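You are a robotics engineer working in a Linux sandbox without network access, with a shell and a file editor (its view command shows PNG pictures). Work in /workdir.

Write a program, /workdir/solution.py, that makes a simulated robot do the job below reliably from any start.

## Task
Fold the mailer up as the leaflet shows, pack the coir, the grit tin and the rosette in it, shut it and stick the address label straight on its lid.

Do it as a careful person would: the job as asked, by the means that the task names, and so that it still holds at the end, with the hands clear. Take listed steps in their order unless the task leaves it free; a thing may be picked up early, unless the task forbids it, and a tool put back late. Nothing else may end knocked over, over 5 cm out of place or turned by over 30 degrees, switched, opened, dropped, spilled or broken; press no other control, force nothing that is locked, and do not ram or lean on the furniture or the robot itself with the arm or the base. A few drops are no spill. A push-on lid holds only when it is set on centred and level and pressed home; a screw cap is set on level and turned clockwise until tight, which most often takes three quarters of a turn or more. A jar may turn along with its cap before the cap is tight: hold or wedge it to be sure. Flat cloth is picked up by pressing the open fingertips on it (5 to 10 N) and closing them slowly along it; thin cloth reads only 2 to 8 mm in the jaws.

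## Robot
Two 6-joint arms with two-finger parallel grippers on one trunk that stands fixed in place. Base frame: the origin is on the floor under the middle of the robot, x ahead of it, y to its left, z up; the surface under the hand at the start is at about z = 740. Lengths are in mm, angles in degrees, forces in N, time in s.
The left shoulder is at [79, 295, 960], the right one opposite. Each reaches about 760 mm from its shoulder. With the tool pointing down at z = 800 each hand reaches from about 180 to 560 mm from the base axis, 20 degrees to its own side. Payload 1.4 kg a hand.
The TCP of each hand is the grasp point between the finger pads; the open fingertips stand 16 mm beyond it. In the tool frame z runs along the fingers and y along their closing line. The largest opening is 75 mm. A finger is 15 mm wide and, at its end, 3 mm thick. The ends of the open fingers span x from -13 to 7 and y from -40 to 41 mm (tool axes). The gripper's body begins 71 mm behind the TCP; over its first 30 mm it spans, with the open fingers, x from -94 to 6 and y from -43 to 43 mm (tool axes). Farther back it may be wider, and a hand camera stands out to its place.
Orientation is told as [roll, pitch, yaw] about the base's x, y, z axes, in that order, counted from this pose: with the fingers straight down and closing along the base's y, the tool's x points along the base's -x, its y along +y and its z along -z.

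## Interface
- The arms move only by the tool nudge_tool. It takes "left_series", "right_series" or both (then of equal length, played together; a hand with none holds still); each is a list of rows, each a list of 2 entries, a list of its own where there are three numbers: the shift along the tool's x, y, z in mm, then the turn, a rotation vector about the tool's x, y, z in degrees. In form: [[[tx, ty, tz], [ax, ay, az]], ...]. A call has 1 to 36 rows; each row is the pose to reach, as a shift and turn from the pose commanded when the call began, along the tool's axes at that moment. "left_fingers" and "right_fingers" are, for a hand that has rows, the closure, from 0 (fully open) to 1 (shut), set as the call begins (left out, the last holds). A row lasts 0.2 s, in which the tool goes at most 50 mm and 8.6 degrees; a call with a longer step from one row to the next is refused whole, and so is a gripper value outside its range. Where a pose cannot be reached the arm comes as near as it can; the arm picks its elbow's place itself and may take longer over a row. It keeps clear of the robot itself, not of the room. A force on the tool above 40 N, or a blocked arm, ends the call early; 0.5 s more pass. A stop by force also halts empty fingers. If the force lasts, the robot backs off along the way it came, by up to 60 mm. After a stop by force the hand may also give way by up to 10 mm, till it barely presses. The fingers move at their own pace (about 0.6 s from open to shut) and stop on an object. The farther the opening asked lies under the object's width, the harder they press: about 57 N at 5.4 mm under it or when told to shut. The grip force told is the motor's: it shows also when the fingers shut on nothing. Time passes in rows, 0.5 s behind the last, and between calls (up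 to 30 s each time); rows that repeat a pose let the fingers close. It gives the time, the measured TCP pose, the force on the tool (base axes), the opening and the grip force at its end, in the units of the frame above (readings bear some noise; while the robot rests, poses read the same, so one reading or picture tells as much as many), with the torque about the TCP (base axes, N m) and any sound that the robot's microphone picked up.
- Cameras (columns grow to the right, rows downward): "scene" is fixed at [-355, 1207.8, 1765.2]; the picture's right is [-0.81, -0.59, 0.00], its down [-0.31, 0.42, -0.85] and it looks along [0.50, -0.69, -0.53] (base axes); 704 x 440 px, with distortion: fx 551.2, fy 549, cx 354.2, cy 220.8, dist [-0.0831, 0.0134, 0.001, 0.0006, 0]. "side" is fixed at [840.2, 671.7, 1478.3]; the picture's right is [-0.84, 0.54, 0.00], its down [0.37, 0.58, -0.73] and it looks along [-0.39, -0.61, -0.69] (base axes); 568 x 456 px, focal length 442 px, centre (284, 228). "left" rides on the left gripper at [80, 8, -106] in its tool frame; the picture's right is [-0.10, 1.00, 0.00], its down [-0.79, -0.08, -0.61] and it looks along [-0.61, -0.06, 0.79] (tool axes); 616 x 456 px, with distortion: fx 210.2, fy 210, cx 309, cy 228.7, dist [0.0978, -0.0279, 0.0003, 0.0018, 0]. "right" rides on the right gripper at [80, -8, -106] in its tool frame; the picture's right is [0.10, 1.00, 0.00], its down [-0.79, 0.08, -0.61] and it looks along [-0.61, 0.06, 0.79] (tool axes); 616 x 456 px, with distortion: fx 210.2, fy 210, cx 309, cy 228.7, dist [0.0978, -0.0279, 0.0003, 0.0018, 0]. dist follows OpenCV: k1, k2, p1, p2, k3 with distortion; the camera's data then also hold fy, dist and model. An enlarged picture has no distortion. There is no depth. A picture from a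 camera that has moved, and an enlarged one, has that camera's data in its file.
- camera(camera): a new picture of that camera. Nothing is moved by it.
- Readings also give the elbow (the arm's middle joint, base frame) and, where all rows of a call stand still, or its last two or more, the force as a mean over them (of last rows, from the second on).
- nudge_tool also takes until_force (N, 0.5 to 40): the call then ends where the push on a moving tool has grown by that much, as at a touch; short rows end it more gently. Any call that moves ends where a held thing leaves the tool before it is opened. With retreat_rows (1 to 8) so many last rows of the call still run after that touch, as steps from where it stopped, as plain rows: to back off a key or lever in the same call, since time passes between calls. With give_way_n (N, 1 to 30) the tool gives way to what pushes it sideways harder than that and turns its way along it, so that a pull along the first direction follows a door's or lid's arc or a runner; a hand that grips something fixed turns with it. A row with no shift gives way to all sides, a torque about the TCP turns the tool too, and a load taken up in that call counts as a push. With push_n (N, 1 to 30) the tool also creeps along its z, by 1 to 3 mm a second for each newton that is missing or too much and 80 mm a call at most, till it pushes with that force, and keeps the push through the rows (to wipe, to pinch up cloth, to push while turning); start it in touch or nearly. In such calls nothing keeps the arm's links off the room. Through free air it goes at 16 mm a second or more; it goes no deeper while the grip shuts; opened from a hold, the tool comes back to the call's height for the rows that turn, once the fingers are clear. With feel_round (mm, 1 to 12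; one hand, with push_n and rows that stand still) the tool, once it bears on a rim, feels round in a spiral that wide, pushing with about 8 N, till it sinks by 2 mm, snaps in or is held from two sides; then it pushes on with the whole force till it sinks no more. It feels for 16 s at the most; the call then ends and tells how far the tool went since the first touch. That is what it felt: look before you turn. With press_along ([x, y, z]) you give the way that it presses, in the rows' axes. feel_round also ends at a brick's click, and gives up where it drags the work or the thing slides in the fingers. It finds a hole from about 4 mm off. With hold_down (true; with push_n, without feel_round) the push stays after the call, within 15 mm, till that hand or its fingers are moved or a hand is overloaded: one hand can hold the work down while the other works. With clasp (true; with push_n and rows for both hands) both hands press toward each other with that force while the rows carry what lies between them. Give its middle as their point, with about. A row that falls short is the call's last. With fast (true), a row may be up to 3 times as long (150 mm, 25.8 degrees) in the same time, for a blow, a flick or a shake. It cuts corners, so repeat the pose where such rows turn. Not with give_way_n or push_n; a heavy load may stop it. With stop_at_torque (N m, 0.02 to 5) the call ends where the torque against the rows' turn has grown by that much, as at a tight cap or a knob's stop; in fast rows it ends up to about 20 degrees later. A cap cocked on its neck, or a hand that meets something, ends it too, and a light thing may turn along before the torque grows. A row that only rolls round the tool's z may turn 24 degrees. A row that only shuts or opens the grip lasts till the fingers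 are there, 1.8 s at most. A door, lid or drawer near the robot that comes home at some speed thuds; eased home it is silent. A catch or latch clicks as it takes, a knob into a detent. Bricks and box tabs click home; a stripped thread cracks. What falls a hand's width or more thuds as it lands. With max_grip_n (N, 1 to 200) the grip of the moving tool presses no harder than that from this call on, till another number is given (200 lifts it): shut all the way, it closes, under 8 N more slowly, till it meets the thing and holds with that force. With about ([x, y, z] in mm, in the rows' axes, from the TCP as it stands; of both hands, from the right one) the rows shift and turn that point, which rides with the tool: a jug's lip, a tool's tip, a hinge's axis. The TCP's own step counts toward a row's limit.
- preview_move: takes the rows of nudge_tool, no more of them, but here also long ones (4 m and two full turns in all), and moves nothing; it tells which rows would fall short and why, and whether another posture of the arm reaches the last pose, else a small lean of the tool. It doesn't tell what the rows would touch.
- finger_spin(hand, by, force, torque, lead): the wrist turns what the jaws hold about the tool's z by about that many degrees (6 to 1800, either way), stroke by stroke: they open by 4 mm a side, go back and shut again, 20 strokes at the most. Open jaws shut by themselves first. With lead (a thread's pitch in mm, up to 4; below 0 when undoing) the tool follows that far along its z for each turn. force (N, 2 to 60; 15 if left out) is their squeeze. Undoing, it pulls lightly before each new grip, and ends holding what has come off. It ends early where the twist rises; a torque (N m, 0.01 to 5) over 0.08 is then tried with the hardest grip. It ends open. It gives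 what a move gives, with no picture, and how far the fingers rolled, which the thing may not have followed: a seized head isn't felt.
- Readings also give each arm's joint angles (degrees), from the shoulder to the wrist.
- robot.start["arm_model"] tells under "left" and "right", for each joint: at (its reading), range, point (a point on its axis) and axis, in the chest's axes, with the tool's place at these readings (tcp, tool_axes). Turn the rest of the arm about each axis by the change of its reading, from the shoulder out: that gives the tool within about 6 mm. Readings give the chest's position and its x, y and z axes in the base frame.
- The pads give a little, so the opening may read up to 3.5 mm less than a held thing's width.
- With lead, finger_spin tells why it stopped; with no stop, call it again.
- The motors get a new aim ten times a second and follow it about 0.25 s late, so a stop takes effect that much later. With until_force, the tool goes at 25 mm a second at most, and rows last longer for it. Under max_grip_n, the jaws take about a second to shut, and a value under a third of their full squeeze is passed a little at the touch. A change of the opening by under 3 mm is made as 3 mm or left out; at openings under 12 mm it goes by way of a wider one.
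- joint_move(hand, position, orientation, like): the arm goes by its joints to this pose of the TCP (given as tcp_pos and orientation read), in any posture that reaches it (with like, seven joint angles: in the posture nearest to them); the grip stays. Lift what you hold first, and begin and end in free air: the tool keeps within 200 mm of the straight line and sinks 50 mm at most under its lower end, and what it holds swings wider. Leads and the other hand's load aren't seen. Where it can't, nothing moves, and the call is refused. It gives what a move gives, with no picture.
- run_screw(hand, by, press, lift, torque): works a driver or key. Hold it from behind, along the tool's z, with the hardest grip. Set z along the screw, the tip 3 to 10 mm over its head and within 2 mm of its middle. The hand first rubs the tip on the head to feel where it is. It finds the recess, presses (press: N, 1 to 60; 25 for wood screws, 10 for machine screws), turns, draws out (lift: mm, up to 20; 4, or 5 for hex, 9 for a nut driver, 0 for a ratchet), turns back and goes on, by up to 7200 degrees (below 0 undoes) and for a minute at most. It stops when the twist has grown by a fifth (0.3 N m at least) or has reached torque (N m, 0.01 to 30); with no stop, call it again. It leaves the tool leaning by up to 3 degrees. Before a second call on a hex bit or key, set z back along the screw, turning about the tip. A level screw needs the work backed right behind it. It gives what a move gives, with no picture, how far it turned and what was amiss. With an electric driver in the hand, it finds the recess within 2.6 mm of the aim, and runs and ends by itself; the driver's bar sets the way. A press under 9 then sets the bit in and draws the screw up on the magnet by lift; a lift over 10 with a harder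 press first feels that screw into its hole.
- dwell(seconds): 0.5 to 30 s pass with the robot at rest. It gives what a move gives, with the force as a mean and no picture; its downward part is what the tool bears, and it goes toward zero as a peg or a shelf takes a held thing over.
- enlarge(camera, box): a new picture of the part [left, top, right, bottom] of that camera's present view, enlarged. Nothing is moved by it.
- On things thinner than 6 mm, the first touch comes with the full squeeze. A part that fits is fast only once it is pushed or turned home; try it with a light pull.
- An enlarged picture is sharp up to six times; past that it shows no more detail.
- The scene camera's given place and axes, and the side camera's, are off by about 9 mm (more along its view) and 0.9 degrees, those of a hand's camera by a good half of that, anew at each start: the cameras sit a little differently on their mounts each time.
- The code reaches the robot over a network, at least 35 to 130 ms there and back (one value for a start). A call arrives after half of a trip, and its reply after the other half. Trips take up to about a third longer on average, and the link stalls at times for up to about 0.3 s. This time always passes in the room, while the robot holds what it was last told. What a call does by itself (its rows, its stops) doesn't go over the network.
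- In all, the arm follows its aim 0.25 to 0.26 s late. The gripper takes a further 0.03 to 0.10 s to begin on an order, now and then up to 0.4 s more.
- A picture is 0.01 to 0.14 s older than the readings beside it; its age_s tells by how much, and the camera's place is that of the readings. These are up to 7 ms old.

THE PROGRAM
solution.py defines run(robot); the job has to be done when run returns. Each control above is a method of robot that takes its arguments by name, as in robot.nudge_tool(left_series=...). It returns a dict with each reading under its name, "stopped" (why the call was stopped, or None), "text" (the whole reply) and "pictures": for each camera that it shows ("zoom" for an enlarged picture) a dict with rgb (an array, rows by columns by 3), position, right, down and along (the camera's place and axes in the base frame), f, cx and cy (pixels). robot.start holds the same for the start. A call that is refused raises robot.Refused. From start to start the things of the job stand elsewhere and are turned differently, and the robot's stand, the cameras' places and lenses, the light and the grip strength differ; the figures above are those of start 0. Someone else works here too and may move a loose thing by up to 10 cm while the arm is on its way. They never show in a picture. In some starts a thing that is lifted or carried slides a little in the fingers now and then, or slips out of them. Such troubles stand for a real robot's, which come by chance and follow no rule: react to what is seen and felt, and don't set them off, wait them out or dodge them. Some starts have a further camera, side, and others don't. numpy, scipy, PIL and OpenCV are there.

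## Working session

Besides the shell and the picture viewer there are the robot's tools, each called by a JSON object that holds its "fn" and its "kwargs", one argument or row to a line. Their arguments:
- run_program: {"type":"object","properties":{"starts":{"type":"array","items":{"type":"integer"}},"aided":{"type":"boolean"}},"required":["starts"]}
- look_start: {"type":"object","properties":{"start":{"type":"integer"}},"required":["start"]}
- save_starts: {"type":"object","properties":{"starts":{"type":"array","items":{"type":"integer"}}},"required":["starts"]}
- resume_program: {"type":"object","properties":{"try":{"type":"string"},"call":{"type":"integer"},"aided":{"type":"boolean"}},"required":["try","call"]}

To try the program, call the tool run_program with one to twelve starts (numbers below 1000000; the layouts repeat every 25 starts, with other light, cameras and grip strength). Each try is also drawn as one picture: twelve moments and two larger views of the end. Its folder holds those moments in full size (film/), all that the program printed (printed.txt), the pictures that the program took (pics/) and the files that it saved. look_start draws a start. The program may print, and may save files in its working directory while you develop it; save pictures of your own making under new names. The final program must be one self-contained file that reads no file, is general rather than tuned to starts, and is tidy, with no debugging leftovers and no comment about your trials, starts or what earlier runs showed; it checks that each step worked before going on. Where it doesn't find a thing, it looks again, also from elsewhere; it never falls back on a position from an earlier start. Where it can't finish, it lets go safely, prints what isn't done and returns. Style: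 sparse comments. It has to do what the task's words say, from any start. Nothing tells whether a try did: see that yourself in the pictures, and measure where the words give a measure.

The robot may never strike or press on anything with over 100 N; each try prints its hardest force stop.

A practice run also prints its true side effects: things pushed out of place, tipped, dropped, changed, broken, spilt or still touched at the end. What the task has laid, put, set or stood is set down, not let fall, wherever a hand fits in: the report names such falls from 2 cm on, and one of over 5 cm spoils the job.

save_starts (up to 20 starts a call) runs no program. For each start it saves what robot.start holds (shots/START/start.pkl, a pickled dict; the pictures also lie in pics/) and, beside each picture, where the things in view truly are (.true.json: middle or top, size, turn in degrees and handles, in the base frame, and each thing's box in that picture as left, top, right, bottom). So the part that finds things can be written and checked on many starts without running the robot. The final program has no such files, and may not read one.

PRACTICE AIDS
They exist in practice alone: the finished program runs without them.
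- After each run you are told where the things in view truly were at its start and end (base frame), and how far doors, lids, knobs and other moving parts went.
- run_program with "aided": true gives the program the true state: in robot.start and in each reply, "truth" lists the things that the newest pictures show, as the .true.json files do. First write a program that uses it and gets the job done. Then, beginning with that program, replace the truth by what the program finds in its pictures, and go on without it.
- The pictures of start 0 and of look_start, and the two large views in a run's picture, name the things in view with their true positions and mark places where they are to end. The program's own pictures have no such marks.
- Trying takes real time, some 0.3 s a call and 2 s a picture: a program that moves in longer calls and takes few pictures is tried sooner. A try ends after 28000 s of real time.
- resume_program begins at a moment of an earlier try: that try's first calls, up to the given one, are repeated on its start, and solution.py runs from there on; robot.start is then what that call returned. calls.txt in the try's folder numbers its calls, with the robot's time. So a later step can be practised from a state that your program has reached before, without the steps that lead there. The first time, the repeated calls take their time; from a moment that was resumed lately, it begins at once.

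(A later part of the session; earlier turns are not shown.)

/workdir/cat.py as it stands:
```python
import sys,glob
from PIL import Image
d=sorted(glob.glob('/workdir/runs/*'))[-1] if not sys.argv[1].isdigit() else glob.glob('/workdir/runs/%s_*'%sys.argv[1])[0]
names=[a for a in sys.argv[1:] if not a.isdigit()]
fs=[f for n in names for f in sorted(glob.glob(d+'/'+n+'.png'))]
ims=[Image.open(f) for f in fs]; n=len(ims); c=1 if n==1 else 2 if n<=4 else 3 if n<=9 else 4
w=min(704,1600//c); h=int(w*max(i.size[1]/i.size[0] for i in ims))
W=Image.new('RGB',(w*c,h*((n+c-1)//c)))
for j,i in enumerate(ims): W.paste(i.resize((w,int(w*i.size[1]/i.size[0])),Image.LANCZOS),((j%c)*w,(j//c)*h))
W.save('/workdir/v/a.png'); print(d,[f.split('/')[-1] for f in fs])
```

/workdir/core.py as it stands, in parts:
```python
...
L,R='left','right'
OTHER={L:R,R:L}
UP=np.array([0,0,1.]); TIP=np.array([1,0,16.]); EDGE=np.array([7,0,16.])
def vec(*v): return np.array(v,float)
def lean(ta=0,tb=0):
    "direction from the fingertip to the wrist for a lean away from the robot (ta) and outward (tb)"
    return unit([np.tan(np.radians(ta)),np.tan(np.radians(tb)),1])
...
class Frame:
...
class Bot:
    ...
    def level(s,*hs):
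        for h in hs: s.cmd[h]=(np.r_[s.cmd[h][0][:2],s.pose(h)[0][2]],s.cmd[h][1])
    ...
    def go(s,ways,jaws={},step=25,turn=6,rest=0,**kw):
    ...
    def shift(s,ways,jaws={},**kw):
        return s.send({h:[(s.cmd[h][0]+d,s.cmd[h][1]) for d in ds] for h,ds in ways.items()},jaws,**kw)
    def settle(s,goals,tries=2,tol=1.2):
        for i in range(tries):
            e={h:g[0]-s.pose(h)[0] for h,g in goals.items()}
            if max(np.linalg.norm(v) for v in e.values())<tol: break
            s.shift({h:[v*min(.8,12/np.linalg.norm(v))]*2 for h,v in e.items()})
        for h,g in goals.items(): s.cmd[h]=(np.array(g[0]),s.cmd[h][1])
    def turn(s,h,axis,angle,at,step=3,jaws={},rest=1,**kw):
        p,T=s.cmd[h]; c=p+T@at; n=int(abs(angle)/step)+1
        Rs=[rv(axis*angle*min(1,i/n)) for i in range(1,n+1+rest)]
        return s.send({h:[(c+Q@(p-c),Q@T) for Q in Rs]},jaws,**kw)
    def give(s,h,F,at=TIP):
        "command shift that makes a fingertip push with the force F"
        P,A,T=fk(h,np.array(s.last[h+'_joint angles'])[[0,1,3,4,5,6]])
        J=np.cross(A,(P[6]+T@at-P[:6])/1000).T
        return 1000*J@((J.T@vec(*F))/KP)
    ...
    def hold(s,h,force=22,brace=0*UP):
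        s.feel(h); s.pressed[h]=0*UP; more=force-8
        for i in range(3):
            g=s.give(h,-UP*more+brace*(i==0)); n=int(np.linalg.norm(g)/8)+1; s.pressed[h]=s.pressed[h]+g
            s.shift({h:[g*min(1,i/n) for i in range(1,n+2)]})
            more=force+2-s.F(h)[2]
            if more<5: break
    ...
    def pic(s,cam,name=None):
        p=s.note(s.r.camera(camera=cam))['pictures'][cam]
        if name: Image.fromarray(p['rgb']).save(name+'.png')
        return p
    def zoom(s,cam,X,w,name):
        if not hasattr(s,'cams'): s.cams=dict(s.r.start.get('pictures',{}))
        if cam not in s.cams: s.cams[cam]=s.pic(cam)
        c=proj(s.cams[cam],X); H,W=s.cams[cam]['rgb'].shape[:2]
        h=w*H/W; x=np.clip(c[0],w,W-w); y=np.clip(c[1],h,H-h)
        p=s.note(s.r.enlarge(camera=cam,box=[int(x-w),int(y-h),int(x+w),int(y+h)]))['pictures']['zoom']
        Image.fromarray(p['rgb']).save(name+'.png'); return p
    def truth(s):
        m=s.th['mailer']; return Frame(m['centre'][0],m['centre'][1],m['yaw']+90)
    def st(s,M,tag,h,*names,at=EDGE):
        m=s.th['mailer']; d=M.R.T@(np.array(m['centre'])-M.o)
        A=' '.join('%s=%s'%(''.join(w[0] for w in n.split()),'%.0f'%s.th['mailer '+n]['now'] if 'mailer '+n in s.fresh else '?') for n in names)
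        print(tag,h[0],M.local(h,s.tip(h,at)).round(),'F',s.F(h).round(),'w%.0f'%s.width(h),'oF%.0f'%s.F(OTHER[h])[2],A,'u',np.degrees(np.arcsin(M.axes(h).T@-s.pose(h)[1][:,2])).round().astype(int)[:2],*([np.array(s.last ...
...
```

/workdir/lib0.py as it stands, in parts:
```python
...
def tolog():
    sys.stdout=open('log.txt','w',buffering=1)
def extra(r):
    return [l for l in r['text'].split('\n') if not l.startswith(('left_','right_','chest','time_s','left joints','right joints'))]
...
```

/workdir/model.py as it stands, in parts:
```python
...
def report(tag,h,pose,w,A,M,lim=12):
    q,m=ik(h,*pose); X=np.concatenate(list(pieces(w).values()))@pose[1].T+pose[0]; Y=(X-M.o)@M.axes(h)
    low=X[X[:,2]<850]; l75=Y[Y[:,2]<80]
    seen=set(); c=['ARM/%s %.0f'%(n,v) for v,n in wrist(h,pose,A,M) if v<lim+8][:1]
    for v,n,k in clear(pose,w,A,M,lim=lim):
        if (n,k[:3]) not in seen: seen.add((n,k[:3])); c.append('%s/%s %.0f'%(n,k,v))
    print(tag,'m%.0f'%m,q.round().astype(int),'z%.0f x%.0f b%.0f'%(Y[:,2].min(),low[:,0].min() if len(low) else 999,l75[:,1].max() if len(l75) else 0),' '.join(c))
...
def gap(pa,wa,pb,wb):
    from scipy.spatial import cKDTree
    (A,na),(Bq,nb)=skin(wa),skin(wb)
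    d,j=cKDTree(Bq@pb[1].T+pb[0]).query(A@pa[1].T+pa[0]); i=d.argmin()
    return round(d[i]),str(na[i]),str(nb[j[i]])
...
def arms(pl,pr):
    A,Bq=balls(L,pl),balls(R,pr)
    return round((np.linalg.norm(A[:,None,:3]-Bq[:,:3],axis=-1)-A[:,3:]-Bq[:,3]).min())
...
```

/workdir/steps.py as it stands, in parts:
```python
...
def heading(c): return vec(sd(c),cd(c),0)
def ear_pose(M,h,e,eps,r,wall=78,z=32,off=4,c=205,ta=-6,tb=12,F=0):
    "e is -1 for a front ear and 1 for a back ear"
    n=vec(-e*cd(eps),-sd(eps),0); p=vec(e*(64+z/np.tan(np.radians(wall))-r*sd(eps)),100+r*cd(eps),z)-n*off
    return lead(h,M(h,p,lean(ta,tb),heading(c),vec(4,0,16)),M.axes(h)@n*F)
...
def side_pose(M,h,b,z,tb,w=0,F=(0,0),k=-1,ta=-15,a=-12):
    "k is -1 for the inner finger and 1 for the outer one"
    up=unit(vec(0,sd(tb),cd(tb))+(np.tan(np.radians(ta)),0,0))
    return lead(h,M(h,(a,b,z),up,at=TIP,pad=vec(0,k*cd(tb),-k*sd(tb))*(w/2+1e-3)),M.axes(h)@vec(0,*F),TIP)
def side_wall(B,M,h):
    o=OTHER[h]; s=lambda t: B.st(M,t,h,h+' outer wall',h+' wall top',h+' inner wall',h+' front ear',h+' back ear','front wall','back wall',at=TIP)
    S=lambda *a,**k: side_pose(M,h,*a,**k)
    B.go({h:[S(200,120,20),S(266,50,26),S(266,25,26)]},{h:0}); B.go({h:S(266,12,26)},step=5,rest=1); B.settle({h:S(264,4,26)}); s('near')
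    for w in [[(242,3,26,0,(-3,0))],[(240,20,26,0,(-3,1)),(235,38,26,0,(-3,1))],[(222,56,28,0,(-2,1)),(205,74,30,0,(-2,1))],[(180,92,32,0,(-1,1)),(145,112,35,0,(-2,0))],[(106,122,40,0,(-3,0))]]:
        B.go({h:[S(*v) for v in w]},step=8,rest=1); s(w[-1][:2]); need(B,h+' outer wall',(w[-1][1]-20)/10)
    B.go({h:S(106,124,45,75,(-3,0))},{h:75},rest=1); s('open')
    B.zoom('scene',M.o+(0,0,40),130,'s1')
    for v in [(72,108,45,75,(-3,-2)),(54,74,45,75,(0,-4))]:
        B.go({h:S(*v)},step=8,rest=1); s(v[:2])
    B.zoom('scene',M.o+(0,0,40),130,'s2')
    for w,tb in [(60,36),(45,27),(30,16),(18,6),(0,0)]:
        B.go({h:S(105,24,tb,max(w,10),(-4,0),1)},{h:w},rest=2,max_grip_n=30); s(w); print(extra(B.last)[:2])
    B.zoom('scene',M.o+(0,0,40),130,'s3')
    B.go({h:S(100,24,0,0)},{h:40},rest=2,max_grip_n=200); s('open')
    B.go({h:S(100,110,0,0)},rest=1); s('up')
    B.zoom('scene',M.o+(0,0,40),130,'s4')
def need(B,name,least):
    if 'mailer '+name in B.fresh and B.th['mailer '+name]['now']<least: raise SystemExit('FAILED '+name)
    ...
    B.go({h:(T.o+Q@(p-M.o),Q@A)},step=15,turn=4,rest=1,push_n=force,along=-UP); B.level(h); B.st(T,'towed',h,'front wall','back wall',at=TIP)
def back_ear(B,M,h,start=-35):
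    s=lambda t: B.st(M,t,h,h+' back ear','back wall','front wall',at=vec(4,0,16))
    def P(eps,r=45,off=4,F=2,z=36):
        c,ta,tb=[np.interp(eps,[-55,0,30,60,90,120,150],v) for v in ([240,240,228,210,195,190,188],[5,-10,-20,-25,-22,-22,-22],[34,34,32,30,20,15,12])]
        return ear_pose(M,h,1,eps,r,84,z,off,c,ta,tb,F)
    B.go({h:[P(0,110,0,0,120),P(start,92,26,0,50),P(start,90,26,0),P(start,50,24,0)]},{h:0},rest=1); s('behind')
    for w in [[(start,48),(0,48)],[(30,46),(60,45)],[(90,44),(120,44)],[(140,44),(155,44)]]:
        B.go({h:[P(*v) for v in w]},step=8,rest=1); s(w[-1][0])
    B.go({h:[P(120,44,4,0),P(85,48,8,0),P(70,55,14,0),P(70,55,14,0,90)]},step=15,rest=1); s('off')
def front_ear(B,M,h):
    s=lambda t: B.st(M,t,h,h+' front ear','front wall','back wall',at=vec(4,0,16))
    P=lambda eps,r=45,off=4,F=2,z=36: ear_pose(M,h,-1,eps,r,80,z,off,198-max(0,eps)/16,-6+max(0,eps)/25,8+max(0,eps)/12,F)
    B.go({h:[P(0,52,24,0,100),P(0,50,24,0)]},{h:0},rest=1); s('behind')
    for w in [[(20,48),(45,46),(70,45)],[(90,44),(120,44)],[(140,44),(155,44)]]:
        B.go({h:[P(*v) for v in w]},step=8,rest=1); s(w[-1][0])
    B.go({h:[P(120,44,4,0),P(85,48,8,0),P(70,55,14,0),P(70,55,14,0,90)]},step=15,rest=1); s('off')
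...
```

View /workdir/v/a.png

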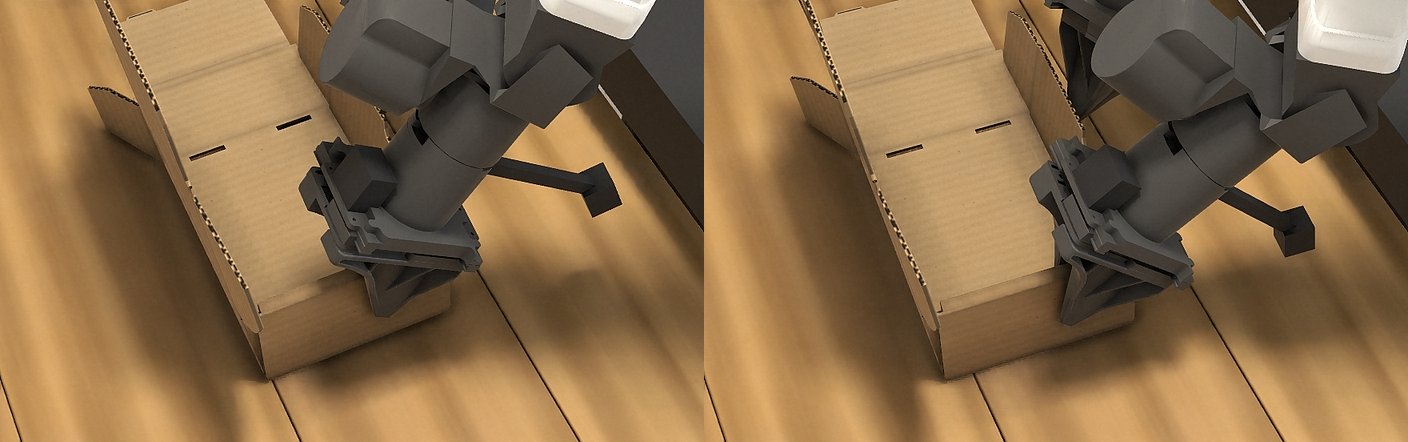

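```bash
cd /workdir; python3 - <<'EOF'
import re
s=open('steps.py').read()
a=s.index('def side_wall'); b=s.index('def need')
s=s[:a]+'''def watch(B,M,h,side=None):
    side=side or h
    def s(t,h=h):
        B.st(M,t,h,side+' outer wall',side+' wall top',side+' inner wall',side+' front ear',side+' back ear','front wall','back wall',at=TIP)
        e=[e for e in extra(B.last) if 'stop' not in e]
        if e: print('    ',e)
    return s
def hold_ears(B,M,h):
    s=watch(B,M,h); S=lambda b,z,a=8: side_pose(M,h,b,z,0,ta=-34,a=a)
    B.go({h:[S(170,100,-10),S(106,90,-5),S(106,40,6),S(106,14)]},{h:46},rest=1); B.settle({h:S(106,10)}); s('over')
    B.go({h:S(100,10)},{h:20},rest=1); B.shift({h:[0*UP]*2},{h:0}); s('shut')
def side_wall(B,M,h):
    s=watch(B,M,h); S=lambda *a,**k: side_pose(M,h,*a,ta=-29,**k)
    B.go({h:[S(200,140,20),S(266,50,26),S(266,25,26)]},{h:0}); B.go({h:S(266,12,26)},step=5,rest=1); B.settle({h:S(264,3,26)}); s('near')
    B.go({h:[S(*v) for v in [(238,2,26,0,(-3,0)),(234,22,28,0,(-3,1)),(222,44,32,0,(-3,1)),(203,62,35,0,(-2,1))]]},step=8,rest=1); s('up'); need(B,h+' outer wall',4)
    B.shift({h:[0*UP]*2},{h:75}); s('open')
    B.go({h:[S(*v) for v in [(140,103,38,75,(-2,0)),(104,113,42,75,(-3,0)),(72,102,45,75,(-3,-2))]]},step=8,rest=1); s('over')
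    B.go({h:S(54,72,45,75,(0,-4))},step=8,rest=1); s('down')
    for w,tb in [(60,36),(45,27),(30,16),(18,6),(0,0)]:
        B.go({h:S(105,24,tb,max(w,10),(-4,0),1)},{h:w},rest=2,max_grip_n=30); s(w)
'''+s[b:]
open('steps.py','w').write(s)
EOF
cat > solution.py <<'EOF'
import sys; sys.path.insert(0,'/workdir')
from steps import *
def run(robot):
    tolog(); B=Bot(robot); B.pic('scene'); M=B.truth()
    s=watch(B,M,L)
    hold_ears(B,M,L); B.zoom('scene',M.o+(0,30,40),90,'s1')
    B.level(R); B.shift({R:[UP*z for z in (3,5,5)]},{R:30}); s('R open',R)
    B.shift({R:[UP*z for z in (15,30,50,70,70)]}); s('R up',R)
    B.hold(L,15); s('held')
    B.zoom('scene',M.o+(0,30,40),90,'s2')
    B.go({R:M(R,(-90,150,130),lean(-10,12),heading(90))})
EOF
```

```text
(no output)
```

{"fn": "resume_program", "kwargs": {
  "try": "094_start15",
  "call": 140,
  "aided": true
}}

```text
start 15: the program ran to its end; ended at 321 s after 15 calls; force stops 0; side effects: parcel left front ear is still touched; parcel left back ear is still touched; picture: runs/096_start15/film.png
truly, at the start (base frame, mm): mailer middle [368.0, 19.0, 741.0], turned -91.0 degrees; coir middle [482.0, 425.0, 760.0], turned -83.0 degrees; mailer inside top [372.0, 19.0, 743.0], turned -91.0 degrees; grit tin middle [398.0, 415.0, 760.0], turned -83.0 degrees; rosette middle [315.0, 407.0, 766.0], turned -83.0 degrees; address label middle [375.0, -320.0, 815.0], turned -100.0 degrees; mailer right front ear middle [269.0, -109.0, 741.0], turned to -0.0 degrees (shut 90.0, open 0.0); mailer front wall middle [269.0, 20.0, 741.0], turned to 0.0 degrees (shut 90.0, open 0.0); mailer right outer wall middle [366.0, -119.0, 741.0], turned to 0.0 degrees (shut 90.0, open 0.0); mailer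 right wall top middle [365.0, -157.0, 741.0], turned to 0.0 degrees (shut 90.0, open 0.0); mailer right inner wall middle [365.0, -194.0, 741.0], turned to 0.0 degrees (shut 90.0, open 0.0); mailer left front ear middle [272.0, 149.0, 741.0], turned to -0.0 degrees (shut 90.0, open 0.0); mailer right back ear middle [463.0, -111.0, 741.0], turned to 0.0 degrees (shut 90.0, open 0.0); mailer back wall middle [466.0, 18.0, 741.0], turned to -0.0 degrees (shut 90.0, open 0.0); mailer left outer wall middle [369.0, 157.0, 741.0], turned to 0.0 degrees (shut 90.0, open 0.0); goods board middle [398.0, 415.0, 744.0], turned -83.0 degrees
truly, at the end (base frame, mm): mailer middle [375.0, 64.0, 744.0], turned -94.0 degrees; coir middle [482.0, 425.0, 760.0], turned -83.0 degrees; mailer inside top [379.0, 64.0, 746.0], turned -94.0 degrees; grit tin middle [398.0, 415.0, 760.0], turned -83.0 degrees; rosette middle [315.0, 407.0, 766.0], turned -83.0 degrees; address label middle [375.0, -320.0, 815.0], turned -100.0 degrees; mailer left back ear middle [416.0, 161.0, 774.0], turned to 92.5 degrees (shut 90.0, open 0.0); mailer left front ear middle [348.0, 166.0, 774.0], turned to 92.8 degrees (shut 90.0, open 0.0); mailer left outer wall middle [385.0, 202.0, 742.0], turned to 1.7 degrees (shut 90.0, open 0.0); mailer left wall top middle [388.0, 239.0, 742.0], turned to 0.2 degrees (shut 90.0, open 0.0); mailer right front ear middle [303.0, -59.0, 781.0], turned to 0.7 degrees (shut 90.0, open 0.0); mailer left inner wall middle [391.0, 276.0, 750.0], turned to 13.2 degrees (shut 90.0, open 0.0); mailer back wall middle [437.0, 60.0, 779.0], turned to 92.1 degrees (shut 90.0, open 0.0); mailer front wall middle [312.0, 70.0, 778.0], turned to 92.1 degrees (shut 90.0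, open 0.0); mailer left lid wing middle [443.0, 181.0, 873.0], turned to 4.9 degrees (shut 90.0, open 0.0); mailer right wall top middle [361.0, -111.0, 749.0], turned to 0.2 degrees (shut 90.0, open 0.0)
truly, parts that move: mailer right front ear turns from 90 (shut) to 0 (open) degrees: -0 at the start, -0 to 0.8 on the way, 0.7 at the end; mailer front wall turns from 90 (shut) to 0 (open) degrees: 0 at the start, 0 to 92.1 on the way, 92.1 at the end; mailer right outer wall turns from 90 (shut) to 0 (open) degrees: 0 at the start, -0.3 to 0.7 on the way, -0.3 at the end; mailer right wall top turns from 90 (shut) to 0 (open) degrees: 0 at the start, 0 to 0.3 on the way, 0.2 at the end; mailer right inner wall turns from 90 (shut) to 0 (open) degrees: 0 at the start, 0 to 6.4 on the way, 6.4 at the end; mailer left front ear turns from 90 (shut) to 0 (open) degrees: -0 at the start, -0 to 93.2 on the way, 92.8 at the end; mailer right back ear turns from 90 (shut) to 0 (open) degrees: 0 at the start, -27 to 0 on the way, -27 at the end; mailer back wall turns from 90 (shut) to 0 (open) degrees: -0 at the start, -0 to 92.2 on the way, 92.1 at the end
```

```bash
cd /workdir; ./lg; python3 cat.py 's*'
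```

```text
over l [  8. 105.  11.] F [-3.  3.  3.] w46 oF28 low=-0 lwt=0 liw=13 lfe=83 lbe=76 fw=91 bw=91 u [-34   0] M 0 0 2 r0 t0
shut l [ 11. 102.  10.] F [-2.  2.  3.] w2 oF28 low=0 lwt=0 liw=13 lfe=91 lbe=91 fw=91 bw=91 u [-34  -1] M 0 0 2 r0 t0
R open r [-101.   81.   27.] F [ 6.  4. -4.] w30 oF3 low=0 lwt=0 liw=13 lfe=93 lbe=93 fw=91 bw=91 u [ 5 23] M -8 -0 2 r-5 t0
R up r [-103.   84.   94.] F [-0. -0. -3.] w30 oF3 low=1 lwt=0 liw=13 lfe=93 lbe=92 fw=91 bw=91 u [ 6 21] M -8 -1 2 r-4 t1
held l [  8. 100.   7.] F [ 2.  1. 15.] w2 oF-3 low=2 lwt=0 liw=13 lfe=93 lbe=93 fw=92 bw=92 u [-39   1] M -7 -0 4 r-3 t2
  SHORT right 6 (row 16: joint 6 at its end (1 is at the shoulder); short by 3.0 mm and 3.0 degrees)
155 321.0 s nudge_tool
/workdir/runs/096_start15 ['s1.png', 's2.png']
```

View /workdir/v/a.png

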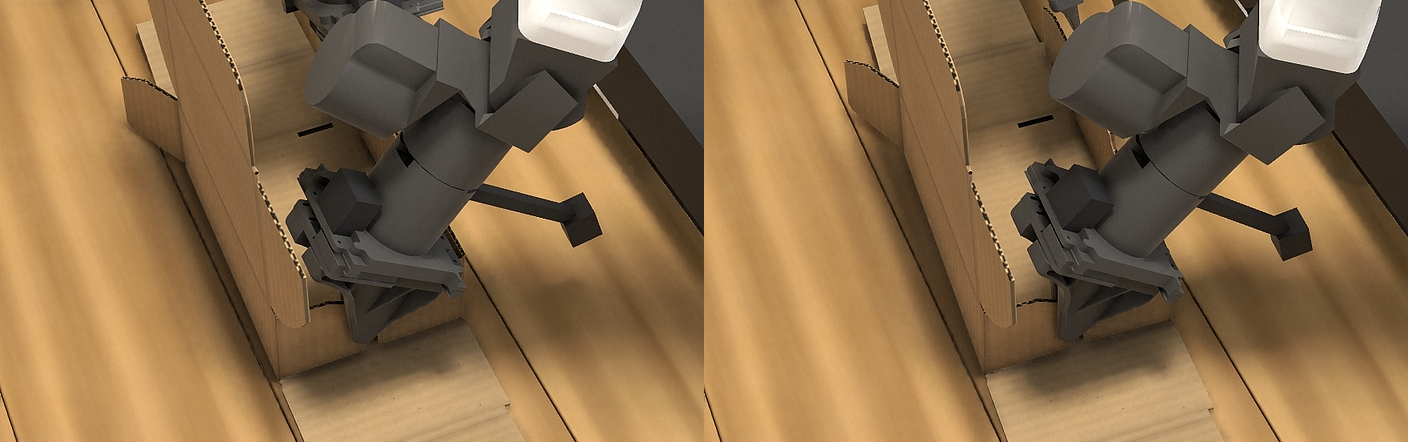

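```bash
cd /workdir; python3 - <<'EOF'
s=open('steps.py').read()
s=s.replace("def back_ear(B,M,h,start=-35):","def back_ear(B,M,h,start=-35,wall=84):").replace("ear_pose(M,h,1,eps,r,84,z","ear_pose(M,h,1,eps,r,wall,z")
s=s.replace("def front_ear(B,M,h):","def front_ear(B,M,h,wall=80):").replace("ear_pose(M,h,-1,eps,r,80,z","ear_pose(M,h,-1,eps,r,wall,z")
open('steps.py','w').write(s)
EOF
cat > solution.py <<'EOF'
import sys; sys.path.insert(0,'/workdir')
from steps import *
def run(robot):
    tolog(); B=Bot(robot); B.pic('scene'); M=B.truth()
    s=watch(B,M,R)
    B.go({R:M(R,(-90,150,130),lean(-10,12),heading(-90))})
    front_ear(B,M,R,91); back_ear(B,M,R,wall=91); B.zoom('scene',M.o+(0,-30,40),100,'s1')
    M=B.truth(); side_wall(B,M,R); s=watch(B,M,R); B.zoom('scene',M.o+(0,-30,40),100,'s2')
    B.shift({R:[0*UP]*3},{R:0},max_grip_n=200); s('hard')
    B.go({R:side_pose(M,R,100,24,0,ta=-29)},{R:40},rest=2); s('open'); B.zoom('scene',M.o+(0,-30,40),100,'s3')
EOF
```

```text
(no output)
```

{"fn": "resume_program", "kwargs": {
  "try": "096_start15",
  "call": 154,
  "aided": true
}}

```text
start 15: the program crashed; ended at 361 s after 20 calls; force stops 0; side effects: parcel left front ear is still touched; parcel left back ear is still touched; picture: runs/097_start15/film.png
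truly, at the start (base frame, mm): mailer middle [368.0, 19.0, 741.0], turned -91.0 degrees; coir middle [482.0, 425.0, 760.0], turned -83.0 degrees; mailer inside top [372.0, 19.0, 743.0], turned -91.0 degrees; grit tin middle [398.0, 415.0, 760.0], turned -83.0 degrees; rosette middle [315.0, 407.0, 766.0], turned -83.0 degrees; address label middle [375.0, -320.0, 815.0], turned -100.0 degrees; mailer right front ear middle [269.0, -109.0, 741.0], turned to -0.0 degrees (shut 90.0, open 0.0); mailer front wall middle [269.0, 20.0, 741.0], turned to 0.0 degrees (shut 90.0, open 0.0); mailer right outer wall middle [366.0, -119.0, 741.0], turned to 0.0 degrees (shut 90.0, open 0.0); mailer right wall top middle [365.0, -157.0, 741.0], turned to 0.0 degrees (shut 90.0, open 0.0); mailer right inner wall middle [365.0, -194.0, 741.0], turned to 0.0 degrees (shut 90.0, open 0.0); mailer left front ear middle [272.0, 149.0, 741.0], turned to -0.0 degrees (shut 90.0, open 0.0); mailer right back ear middle [463.0, -111.0, 741.0], turned to 0.0 degrees (shut 90.0, open 0.0); mailer back wall middle [466.0, 18.0, 741.0], turned to -0.0 degrees (shut 90.0, open 0.0); mailer left outer wall middle [369.0, 157.0, 741.0], turned to 0.0 degrees (shut 90.0, open 0.0); goods board middle [398.0, 415.0, 744.0], turned -83.0 degrees
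truly, at the end (base frame, mm): mailer middle [379.0, 73.0, 741.0], turned -92.0 degrees; coir middle [482.0, 425.0, 760.0], turned -83.0 degrees; mailer inside top [383.0, 73.0, 743.0], turned -92.0 degrees; grit tin middle [398.0, 415.0, 760.0], turned -83.0 degrees; rosette middle [315.0, 407.0, 766.0], turned -83.0 degrees; address label middle [375.0, -320.0, 815.0], turned -100.0 degrees; mailer left back ear middle [416.0, 170.0, 774.0], turned to 92.5 degrees (shut 90.0, open 0.0); mailer left front ear middle [349.0, 172.0, 774.0], turned to 92.8 degrees (shut 90.0, open 0.0); mailer left outer wall middle [384.0, 211.0, 742.0], turned to 0.7 degrees (shut 90.0, open 0.0); mailer right inner wall middle [372.0, -140.0, 744.0], turned to 5.3 degrees (shut 90.0, open 0.0); mailer right wall top middle [373.0, -103.0, 742.0], turned to -1.5 degrees (shut 90.0, open 0.0); mailer left wall top middle [385.0, 249.0, 742.0], turned to 0.2 degrees (shut 90.0, open 0.0); mailer right outer wall middle [374.0, -65.0, 742.0], turned to 0.1 degrees (shut 90.0, open 0.0); mailer back wall middle [442.0, 71.0, 776.0], turned to 92.1 degrees (shut 90.0, open 0.0); mailer front wall middle [316.0, 75.0, 776.0], turned to 92.1 degrees (shut 90.0, open 0.0); mailer left inner wall middle [386.0, 285.0, 751.0], turned to 13.2 degrees (shut 90.0, open 0.0)
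truly, parts that move: mailer right front ear turns from 90 (shut) to 0 (open) degrees: -0 at the start, -0 to 85.9 on the way, 85.3 at the end; mailer front wall turns from 90 (shut) to 0 (open) degrees: 0 at the start, 0 to 92.1 on the way, 92.1 at the end; mailer right outer wall turns from 90 (shut) to 0 (open) degrees: 0 at the start, -0.5 to 0.7 on the way, 0.1 at the end; mailer right wall top turns from 90 (shut) to 0 (open) degrees: 0 at the start, -3 to 0.3 on the way, -1.5 at the end; mailer right inner wall turns from 90 (shut) to 0 (open) degrees: 0 at the start, 0 to 6.4 on the way, 5.3 at the end; mailer left front ear turns from 90 (shut) to 0 (open) degrees: -0 at the start, -0 to 93.2 on the way, 92.8 at the end; mailer right back ear turns from 90 (shut) to 0 (open) degrees: 0 at the start, -27.1 to 91.1 on the way, 91.1 at the end; mailer back wall turns from 90 (shut) to 0 (open) degrees: -0 at the start, -0 to 92.1 on the way, 92.1 at the end
FAILED right outer wall
```

```bash
cd /workdir; ./lg; python3 cat.py 's*'
```

```text
behind r [-89. 150.  38.] F [ 1. -2.  3.] w0 oF13 rfe=1 fw=? bw=92 u [-5  8] M 0 0 4 r0 t2
70 r [-21. 119.  38.] F [-5. -4.  1.] w0 oF13 rfe=59 fw=? bw=? u [-3 13] M 1 1 4 r0 t2
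120 r [-27.  94.  32.] F [ 1. -8.  3.] w0 oF12 rfe=85 fw=? bw=? u [ 0 14] M -1 3 2 r-1 t0
  SHORT right  (row 1: joint 6 at its end (1 is at the shoulder); short by 8.0 mm and 1.0 degrees)
155 r [-27.  94.  31.] F [ 2. -6.  4.] w0 oF12 rfe=85 fw=? bw=? u [ 0 14] M -1 3 2 r-1 t0
off r [-14. 117.  94.] F [ 0.  2. -4.] w0 oF12 rfe=86 fw=? bw=92 u [-3 19] M -0 4 2 r0 t0
behind r [109. 111.  40.] F [ 8.  0. -4.] w0 oF12 rbe=-27 bw=92 fw=92 u [ 0 39] M -0 4 2 r0 t0
0 r [ 61. 130.  39.] F [ 7.  1. -3.] w0 oF12 rbe=7 bw=? fw=? u [-7 38] M -0 4 2 r0 t0
60 r [ 22. 109.  39.] F [ 5.  0. -4.] w0 oF12 rbe=69 bw=? fw=? u [-21  32] M -0 4 2 r0 t0
120 r [32. 85. 38.] F [ -4. -11.   3.] w0 oF13 rbe=89 bw=? fw=? u [-22  13] M 4 7 2 r2 t0
  SHORT right  (row 1: joint 6 at its end (1 is at the shoulder); short by 7.0 mm and 2.0 degrees)
155 r [32. 84. 38.] F [ -4. -11.   4.] w0 oF12 rbe=90 bw=? fw=? u [-22  13] M 4 7 2 r2 t0
off r [ 17. 114.  94.] F [-0.  2. -4.] w0 oF12 rbe=91 bw=92 fw=? u [-21  30] M 3 8 2 r2 t0
near r [-11. 244.  14.] F [-14.   9.  31.] w0 oF11 row=-0 rwt=-2 riw=5 rfe=? rbe=? fw=92 bw=92 u [-27  35] M -0 1 2 r0 t0
up r [-12. 205.  66.] F [ 0. -1. -4.] w0 oF14 row=0 rwt=-2 riw=5 rfe=? rbe=? fw=92 bw=92 u [-28  35] M -0 1 1 r0 t0
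174 360.5 s nudge_tool
/workdir/runs/097_start15 ['s1.png']
```

View /workdir/v/a.png

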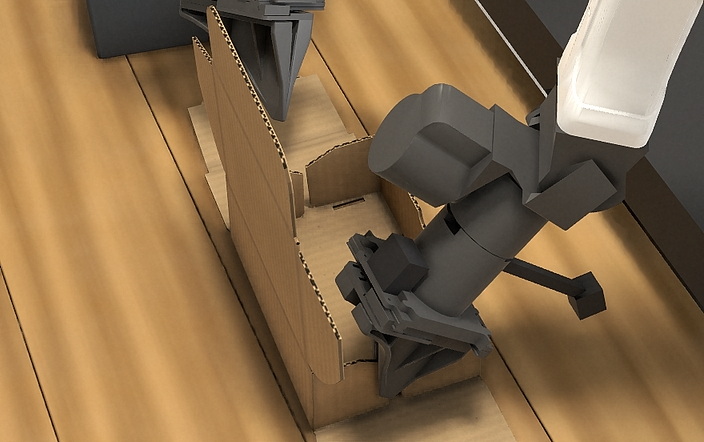

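```bash
cd /workdir; tail -8 runs/097_start15/calls.txt; python3 - <<'EOF'
s=open('steps.py').read()
old=s[s.index("    B.go({h:[S(200,140,20),S(266,50,26)"):s.index("    B.shift({h:[0*UP]*2},{h:75}); s('open')\n    B.go({h:[S(*v) for v in [(140,103")]
new='''    o=OTHER[h]; ax=M.R@(SG[h],0,0); flat=B.cmd[o]
    B.turn(o,ax,tilt,TIP); s('tilted')
    B.go({h:[S(200,150,20),S(272,90,30),S(272,12,30)]},{h:0},rest=1); s('near')
    B.go({h:[S(234,10,32),S(234,22,32,0,(-3,1))]},step=8,rest=1); s('under')
    B.go({h:[S(*v) for v in [(222,44,32,0,(-3,1)),(203,62,35,0,(-2,1))]],o:flat},step=8,turn=2,rest=1); s('up'); need(B,h+' outer wall',4)
'''
s=s.replace(old,new).replace("def side_wall(B,M,h):","def side_wall(B,M,h,tilt=7):")
open('steps.py','w').write(s)
EOF
cat > solution.py <<'EOF'
import sys; sys.path.insert(0,'/workdir')
from steps import *
def run(robot):
    tolog(); B=Bot(robot); B.pic('scene'); M=B.truth()
    B.level(L); B.shift({L:[vec(0,y,2) for y in (10,20,30,40,50,50)]}); B.pic('scene')
    M=B.truth(); side_wall(B,M,R); s=watch(B,M,R); B.zoom('scene',M.o+(0,-30,40),100,'s2')
    B.shift({R:[0*UP]*3},{R:0},max_grip_n=200); s('hard')
    B.go({R:side_pose(M,R,100,24,0,ta=-29)},{R:40},rest=2); s('open'); B.zoom('scene',M.o+(0,-30,40),100,'s3')
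EOF
```

```text
167 348.6 s nudge_tool
168 348.8 s camera
169 348.9 s enlarge
170 353.1 s nudge_tool
171 354.6 s nudge_tool
172 355.6 s nudge_tool
173 356.7 s nudge_tool
174 360.5 s nudge_tool
```

{"fn": "resume_program", "kwargs": {
  "try": "097_start15",
  "call": 169,
  "aided": true
}}

```text
start 15: the program crashed; ended at 362 s after 7 calls; force stops 0; side effects: parcel left front ear is still touched; parcel left back ear is still touched; parcel right inner is still touched; picture: runs/098_start15/film.png
truly, at the start (base frame, mm): mailer middle [368.0, 19.0, 741.0], turned -91.0 degrees; coir middle [482.0, 425.0, 760.0], turned -83.0 degrees; mailer inside top [372.0, 19.0, 743.0], turned -91.0 degrees; grit tin middle [398.0, 415.0, 760.0], turned -83.0 degrees; rosette middle [315.0, 407.0, 766.0], turned -83.0 degrees; address label middle [375.0, -320.0, 815.0], turned -100.0 degrees; mailer right front ear middle [269.0, -109.0, 741.0], turned to -0.0 degrees (shut 90.0, open 0.0); mailer front wall middle [269.0, 20.0, 741.0], turned to 0.0 degrees (shut 90.0, open 0.0); mailer right outer wall middle [366.0, -119.0, 741.0], turned to 0.0 degrees (shut 90.0, open 0.0); mailer right wall top middle [365.0, -157.0, 741.0], turned to 0.0 degrees (shut 90.0, open 0.0); mailer right inner wall middle [365.0, -194.0, 741.0], turned to 0.0 degrees (shut 90.0, open 0.0); mailer left front ear middle [272.0, 149.0, 741.0], turned to -0.0 degrees (shut 90.0, open 0.0); mailer right back ear middle [463.0, -111.0, 741.0], turned to 0.0 degrees (shut 90.0, open 0.0); mailer back wall middle [466.0, 18.0, 741.0], turned to -0.0 degrees (shut 90.0, open 0.0); mailer left outer wall middle [369.0, 157.0, 741.0], turned to 0.0 degrees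 (shut 90.0, open 0.0); goods board middle [398.0, 415.0, 744.0], turned -83.0 degrees
truly, at the end (base frame, mm): mailer middle [379.0, 109.0, 747.0], turned -91.0 degrees; coir middle [482.0, 425.0, 760.0], turned -83.0 degrees; grit tin middle [398.0, 415.0, 760.0], turned -83.0 degrees; rosette middle [315.0, 407.0, 766.0], turned -83.0 degrees; address label middle [375.0, -320.0, 815.0], turned -100.0 degrees; mailer left back ear middle [415.0, 210.0, 774.0], turned to 89.0 degrees (shut 90.0, open 0.0); mailer left front ear middle [347.0, 211.0, 774.0], turned to 88.9 degrees (shut 90.0, open 0.0); mailer right inner wall middle [375.0, -92.0, 787.0], turned to 26.4 degrees (shut 90.0, open 0.0); mailer left outer wall middle [382.0, 246.0, 741.0], turned to 3.3 degrees (shut 90.0, open 0.0); mailer right wall top middle [375.0, -67.0, 760.0], turned to 18.6 degrees (shut 90.0, open 0.0); mailer left wall top middle [382.0, 284.0, 742.0], turned to 0.2 degrees (shut 90.0, open 0.0); mailer right outer wall middle [376.0, -29.0, 756.0], turned to 1.1 degrees (shut 90.0, open 0.0); mailer left inner wall middle [383.0, 321.0, 749.0], turned to 13.2 degrees (shut 90.0, open 0.0); mailer right front ear middle [335.0, -7.0, 787.0], turned to 49.5 degrees (shut 90.0, open 0.0); mailer back wall middle [442.0, 109.0, 782.0], turned to 91.9 degrees (shut 90.0, open 0.0); mailer front wall middle [316.0, 112.0, 782.0], turned to 91.8 degrees (shut 90.0, open 0.0)
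truly, parts that move: mailer right front ear turns from 90 (shut) to 0 (open) degrees: -0 at the start, -0 to 85.9 on the way, 49.5 at the end; mailer front wall turns from 90 (shut) to 0 (open) degrees: 0 at the start, 0 to 92.1 on the way, 91.8 at the end; mailer right outer wall turns from 90 (shut) to 0 (open) degrees: 0 at the start, -0.5 to 1.1 on the way, 1.1 at the end; mailer right wall top turns from 90 (shut) to 0 (open) degrees: 0 at the start, 0 to 18.6 on the way, 18.6 at the end; mailer right inner wall turns from 90 (shut) to 0 (open) degrees: 0 at the start, 0 to 26.4 on the way, 26.4 at the end; mailer left front ear turns from 90 (shut) to 0 (open) degrees: -0 at the start, -0 to 92.9 on the way, 88.9 at the end; mailer right back ear turns from 90 (shut) to 0 (open) degrees: 0 at the start, -27.1 to 91.1 on the way, 51.3 at the end; mailer back wall turns from 90 (shut) to 0 (open) degrees: -0 at the start, -0 to 92.1 on the way, 91.9 at the end
FAILED right outer wall
```

```bash
cd /workdir; ./lg
```

```text
tilted r [  7. 154.  94.] F [ 0.  1. -4.] w0 oF3 row=0 rwt=0 riw=6 rfe=50 rbe=51 fw=? bw=? u [-23  29] M -2 8 17 r0 t9
near r [-15. 274.  13.] F [0. 0. 4.] w0 oF5 row=? rwt=0 riw=6 rfe=? rbe=? fw=92 bw=92 u [-28  26] M -2 8 17 r0 t9
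under r [-14. 226.  29.] F [-0. -0. -6.] w0 oF4 row=0 rwt=0 riw=6 rfe=? rbe=? fw=92 bw=92 u [-29  28] M -2 8 17 r0 t9
up r [-12. 203.  65.] F [ 1. -2. -6.] w0 oF7 row=1 rwt=18 riw=26 rfe=50 rbe=? fw=? bw=92 u [-29  29] M -2 8 7 r0 t3
176 361.8 s nudge_tool
```

```bash
cd /workdir; cat > solution.py <<'EOF'
import sys; sys.path.insert(0,'/workdir')
from steps import *
def run(robot):
    tolog(); B=Bot(robot); B.pic('scene'); M=B.truth()
    s=watch(B,M,L)
    g=B.give(R,UP*24); B.shift({R:[g/2,g,g]}); s('eased',R)
    B.turn(R,M.R@(0,1,0),-2,TIP+(0,0,35)); s('eased',R)
    M=B.truth(); s=watch(B,M,L)
    hold_ears(B,M,L)
    B.shift({R:[UP*z for z in (0,0,0)]},{R:30}); s('R open',R)
    B.shift({R:[UP*z for z in (15,30,50,70,70)]}); s('R up',R)
    B.shift({L:[vec(0,y,1) for y in (10,20,30,40,50,50)],R:[vec(0,0,0)]*6}); B.pic('scene'); M=B.truth(); s=watch(B,M,L); s('towed')
    print([B.th['mailer '+n]['now'] for n in ('front wall','back wall')])
    B.go({R:M(R,(-90,150,130),lean(-10,12),heading(-90))})
    front_ear(B,M,R,91); back_ear(B,M,R,wall=91); B.zoom('scene',M.o+(0,-30,40),100,'s1')
EOF
python3 - <<'EOF'
s=open('/workdir/steps.py').read()
s=s.replace("[240,240,228,210,195,190,188]","[240,240,228,215,210,210,210]").replace("198-max(0,eps)/16","215")
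open('/workdir/steps.py','w').write(s)
EOF
cat > t1.py <<'EOF'
from model import *
from steps import *
import steps
M=Frame(380,110,0)
for h in (R,):
  for eps in (0,45,90,120,155):
    A=dict(front=90,back=91,feR=eps,beR=-27,feL=90,beL=90)
    for c in (200,215,230):
      P=ear_pose(M,h,-1,eps,45,91,36,4,c,-6+max(0,eps)/25,8+max(0,eps)/12,0)
      report('f %d %d'%(eps,c),h,P,0,A,M,lim=6); 
    print('     ',gap(P,0,side_pose(M,L,100,10,0,ta=-34,a=8),3),arms(side_pose(M,L,100,10,0,ta=-34,a=8),P))
  for eps in (60,90,120,155):
    A=dict(front=90,back=91,feR=80,beR=eps,feL=90,beL=90)
    for c in (195,210,230):
      ta,tb=[np.interp(eps,[-55,0,30,60,90,120,150],v) for v in ([5,-10,-20,-25,-22,-22,-22],[34,34,32,30,20,15,12])]
      P=ear_pose(M,h,1,eps,45,91,36,4,c,ta,tb,0)
      report('b %d %d'%(eps,c),h,P,0,A,M,lim=6); 
    print('     ',gap(P,0,side_pose(M,L,100,10,0,ta=-34,a=8),3),arms(side_pose(M,L,100,10,0,ta=-34,a=8),P))
EOF
python3 t1.py
```

```text
f 0 200 m10 [ 38  24 125  22  87 108] z35 x265 b209 feR/tip+ -5 feR/fin+ -1
f 0 215 m26 [ 38  25 121  24  87  92] z35 x270 b206 feR/tip+ -5 feR/fin+ -1
f 0 230 m40 [ 38  27 118  25  87  78] z35 x277 b174 feR/tip+ -4 feR/fin+ -1
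      (162, 'cam', 'motor') 172
f 45 200 m14 [ 34  30 117  24  83 104] z34 x301 b201 feR/tip+ -1 feR/fin+ 1
f 45 215 m29 [ 34  31 113  26  83  89] z34 x306 b198 feR/tip+ -1 feR/fin+ 0
f 45 230 m44 [ 34  33 110  27  83  74] z35 x313 b192 feR/tip+ -2 feR/fin+ 0
      (152, 'cam', 'motor') 179
f 90 200 m13 [ 34  35 109  25  79 105] z34 x319 b222 feR/tip+ -1 feR/fin+ 4
f 90 215 m29 [ 34  37 105  27  79  89] z34 x324 b215 ARM/wingR 11 feR/tip+ -1 feR/fin+ 3
f 90 230 m43 [ 35  39 101  29  79  75] z34 x331 b163 ARM/wingR 9 wingR/body -9 feR/tip+ -1 feR/fin+ 2 wingR/neck 3
      (128, 'cam', 'neck') 165
f 120 200 m11 [ 36  37 107  24  76 107] z33 x317 b209 ARM/wingR 10 feR/tip- -0 feR/fin- 4
f 120 215 m27 [ 36  39 103  26  76  91] z33 x322 b206 ARM/wingR 4 feR/tip+ -0 wingR/body 1 feR/fin+ 5
f 120 230 m42 [36 41 99 29 76 76] z34 x329 b181 ARM/wingR 1 wingR/body -14 feR/tip+ -0 wingR/root+ 0 wingR/neck 3 feR/fin+ 3 wingR/fin+ 4
      (111, 'cam', 'motor') 148
f 155 200 m8 [ 39  37 109  21  74 110] z33 x300 b191 feR/fin- -1 feR/tip- -1
f 155 215 m24 [ 39  39 105  23  74  94] z33 x305 b188 ARM/wingR 7 feR/tip- -1 feR/fin- 0
f 155 230 m39 [ 39  40 101  25  74  79] z33 x313 b178 ARM/wingR 0 wingR/body -3 wingR/motor -0 feR/tip+ -0 feR/fin- 2 wingR/root+ 4
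      (100, 'cam', 'motor') 130
b 60 195 m17 [ 28  32 129 -16  76 101] z32 x333 b270 beR/tip+ -0 beR/fin- 3
b 60 210 m30 [ 28  32 127 -13  76  88] z33 x337 b270 beR/tip+ -0 beR/fin+ 4
b 60 230 m46 [ 28  32 124 -10  77  72] z34 x345 b252 beR/tip+ -1 beR/fin+ 4
      (168, 'cam', 'body') 220
b 90 195 m10 [ 35  31 122  -2  87 108] z33 x325 b231 beR/tip+ -0 feR/fin- 4 beR/fin+ 4 feR/tip- 4
b 90 210 m24 [ 35  32 120   0  87  94] z34 x329 b232 beR/tip+ -1 feR/fin- 4 feR/tip- 4 beR/fin+ 4
b 90 230 m41 [ 35  33 116   3  87  77] z35 x337 b168 wingR/body -8 beR/tip+ 0 beR/fin+ 4 wingR/fin+ 5
      (129, 'cam', 'body') 174
b 120 195 m6 [ 39  34 115   5  93 112] z34 x337 b205 beR/tip+ -0 beR/fin+ 4
b 120 210 m20 [ 39  35 112   8  92  98] z35 x341 b148 wingR/body -7 beR/tip+ 0 beR/fin+ 5
b 120 230 m38 [ 39  36 108  11  92  80] z35 x349 b142 wingR/body -14 wingR/root+ -6 wingR/fin+ -2 beR/tip+ -0 wingR/neck 0 beR/fin+ 5
      (97, 'cam', 'body') 134
b 155 195 m4 [ 41  38 105  13  95 114] z34 x355 b177 ARM/tuck 8 wingR/body -11 beR/tip+ 0 wingR/root+ 1 wingR/fin+ 1 lid/body 2 beR/fin+ 5 wingR/neck 6
b 155 210 m18 [ 41  39 102  15  95 100] z35 x358 b126 ARM/tuck -3 wingR/body -14 wingR/root+ -6 wingR/fin+ -6 lid/body -4 wingR/neck -3 beR/tip+ -0 beR/fin+ 3 back/fin+ 5 wingR/tip+ 6 back/tip+ 6 lid/root+ 6
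b 155 230 m37 [41 41 97 18 95 81] z35 x366 b92 ARM/tuck -17 wingR/body -14 lid/body -13 wingR/fin+ -10 wingR/neck -10 wingR/root- -6 lid/fin+ -6 lid/root+ -4 beR/tip+ -3 beR/fin+ -3 back/fin+ 2 lid/neck 2 back/tip+ 2 lid/tip+ 2 wingR/tip+ 5
      (68, 'cam', 'body') 110
```

```bash
cd /workdir; python3 - <<'EOF'
s=open('/workdir/steps.py').read()
s=s.replace("[240,240,228,215,210,210,210],[5,-10,-20,-25,-22,-22,-22],[34,34,32,30,20,15,12]","[240,240,228,212,202,200,200],[5,-10,-20,-27,-28,-31,-35],[34,34,32,30,22,20,20]").replace("off,215,","off,208,")
open('/workdir/steps.py','w').write(s)
s=open('/workdir/solution.py').read()
s=s.replace("    B.shift({L:[vec(0,y,1) for y in (10,20,30,40,50,50)],R:[vec(0,0,0)]*6}); B.pic('scene'); M=B.truth(); s=watch(B,M,L); s('towed')\n","    M=B.truth()\n")
s+='''    B.shift({L:[vec(0,y,1) for y in (10,20,30,40,50,50)]}); B.pic('scene'); M=B.truth()
    side_wall(B,M,R,6); s=watch(B,M,R); B.zoom('scene',M.o+(0,-30,40),100,'s2')
    B.shift({R:[0*UP]*3},{R:0},max_grip_n=200); s('hard')
    B.go({R:side_pose(M,R,100,24,0,ta=-29)},{R:40},rest=2); s('open'); B.zoom('scene',M.o+(0,-30,40),100,'s3')
'''
open('/workdir/solution.py','w').write(s)
EOF
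```

```text
(no output)
```

{"fn": "resume_program", "kwargs": {
  "try": "098_start15",
  "call": 140,
  "aided": true
}}

```text
start 15: the program crashed; ended at 361 s after 30 calls; force stops 2, the hardest at 48 N; side effects: parcel left front ear is still touched; parcel left back ear is still touched; picture: runs/099_start15/film.png
truly, at the start (base frame, mm): mailer middle [368.0, 19.0, 741.0], turned -91.0 degrees; coir middle [482.0, 425.0, 760.0], turned -83.0 degrees; mailer inside top [372.0, 19.0, 743.0], turned -91.0 degrees; grit tin middle [398.0, 415.0, 760.0], turned -83.0 degrees; rosette middle [315.0, 407.0, 766.0], turned -83.0 degrees; address label middle [375.0, -320.0, 815.0], turned -100.0 degrees; mailer right front ear middle [269.0, -109.0, 741.0], turned to -0.0 degrees (shut 90.0, open 0.0); mailer front wall middle [269.0, 20.0, 741.0], turned to 0.0 degrees (shut 90.0, open 0.0); mailer right outer wall middle [366.0, -119.0, 741.0], turned to 0.0 degrees (shut 90.0, open 0.0); mailer right wall top middle [365.0, -157.0, 741.0], turned to 0.0 degrees (shut 90.0, open 0.0); mailer right inner wall middle [365.0, -194.0, 741.0], turned to 0.0 degrees (shut 90.0, open 0.0); mailer left front ear middle [272.0, 149.0, 741.0], turned to -0.0 degrees (shut 90.0, open 0.0); mailer right back ear middle [463.0, -111.0, 741.0], turned to 0.0 degrees (shut 90.0, open 0.0); mailer back wall middle [466.0, 18.0, 741.0], turned to -0.0 degrees (shut 90.0, open 0.0); mailer left outer wall middle [369.0, 157.0, 741.0], turned to 0.0 degrees (shut 90.0, open 0.0); goods board middle [398.0, 415.0, 744.0], turned -83.0 degrees
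truly, at the end (base frame, mm): mailer middle [382.0, 127.0, 742.0], turned -92.0 degrees; coir middle [482.0, 425.0, 760.0], turned -83.0 degrees; grit tin middle [398.0, 415.0, 760.0], turned -83.0 degrees; rosette middle [315.0, 407.0, 766.0], turned -83.0 degrees; address label middle [375.0, -320.0, 815.0], turned -100.0 degrees; mailer left back ear middle [422.0, 226.0, 776.0], turned to 88.7 degrees (shut 90.0, open 0.0); mailer left front ear middle [352.0, 229.0, 776.0], turned to 88.5 degrees (shut 90.0, open 0.0); mailer left outer wall middle [388.0, 265.0, 744.0], turned to 0.7 degrees (shut 90.0, open 0.0); mailer right inner wall middle [373.0, -86.0, 746.0], turned to 6.7 degrees (shut 90.0, open 0.0); mailer right wall top middle [375.0, -49.0, 742.0], turned to 0.3 degrees (shut 90.0, open 0.0); mailer left wall top middle [390.0, 303.0, 745.0], turned to 0.2 degrees (shut 90.0, open 0.0); mailer right outer wall middle [376.0, -11.0, 742.0], turned to 0.4 degrees (shut 90.0, open 0.0); mailer right front ear middle [311.0, 1.0, 775.0], turned to -5.4 degrees (shut 90.0, open 0.0); mailer left inner wall middle [391.0, 339.0, 753.0], turned to 13.2 degrees (shut 90.0, open 0.0); mailer back wall middle [446.0, 124.0, 777.0], turned to 90.2 degrees (shut 90.0, open 0.0); mailer front wall middle [319.0, 129.0, 777.0], turned to 91.5 degrees (shut 90.0, open 0.0)
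truly, parts that move: mailer right front ear turns from 90 (shut) to 0 (open) degrees: -0 at the start, -18.4 to 0.8 on the way, -5.4 at the end; mailer front wall turns from 90 (shut) to 0 (open) degrees: 0 at the start, 0 to 92.2 on the way, 91.5 at the end; mailer right outer wall turns from 90 (shut) to 0 (open) degrees: 0 at the start, 0 to 0.7 on the way, 0.4 at the end; mailer right wall top turns from 90 (shut) to 0 (open) degrees: 0 at the start, 0 to 0.3 on the way, 0.3 at the end; mailer right inner wall turns from 90 (shut) to 0 (open) degrees: 0 at the start, 0 to 6.7 on the way, 6.7 at the end; mailer left front ear turns from 90 (shut) to 0 (open) degrees: -0 at the start, -0 to 93.3 on the way, 88.5 at the end; mailer right back ear turns from 90 (shut) to 0 (open) degrees: 0 at the start, -27.1 to 0 on the way, -27.1 at the end; mailer back wall turns from 90 (shut) to 0 (open) degrees: -0 at the start, -0 to 91.4 on the way, 90.2 at the end
FAILED right outer wall
```

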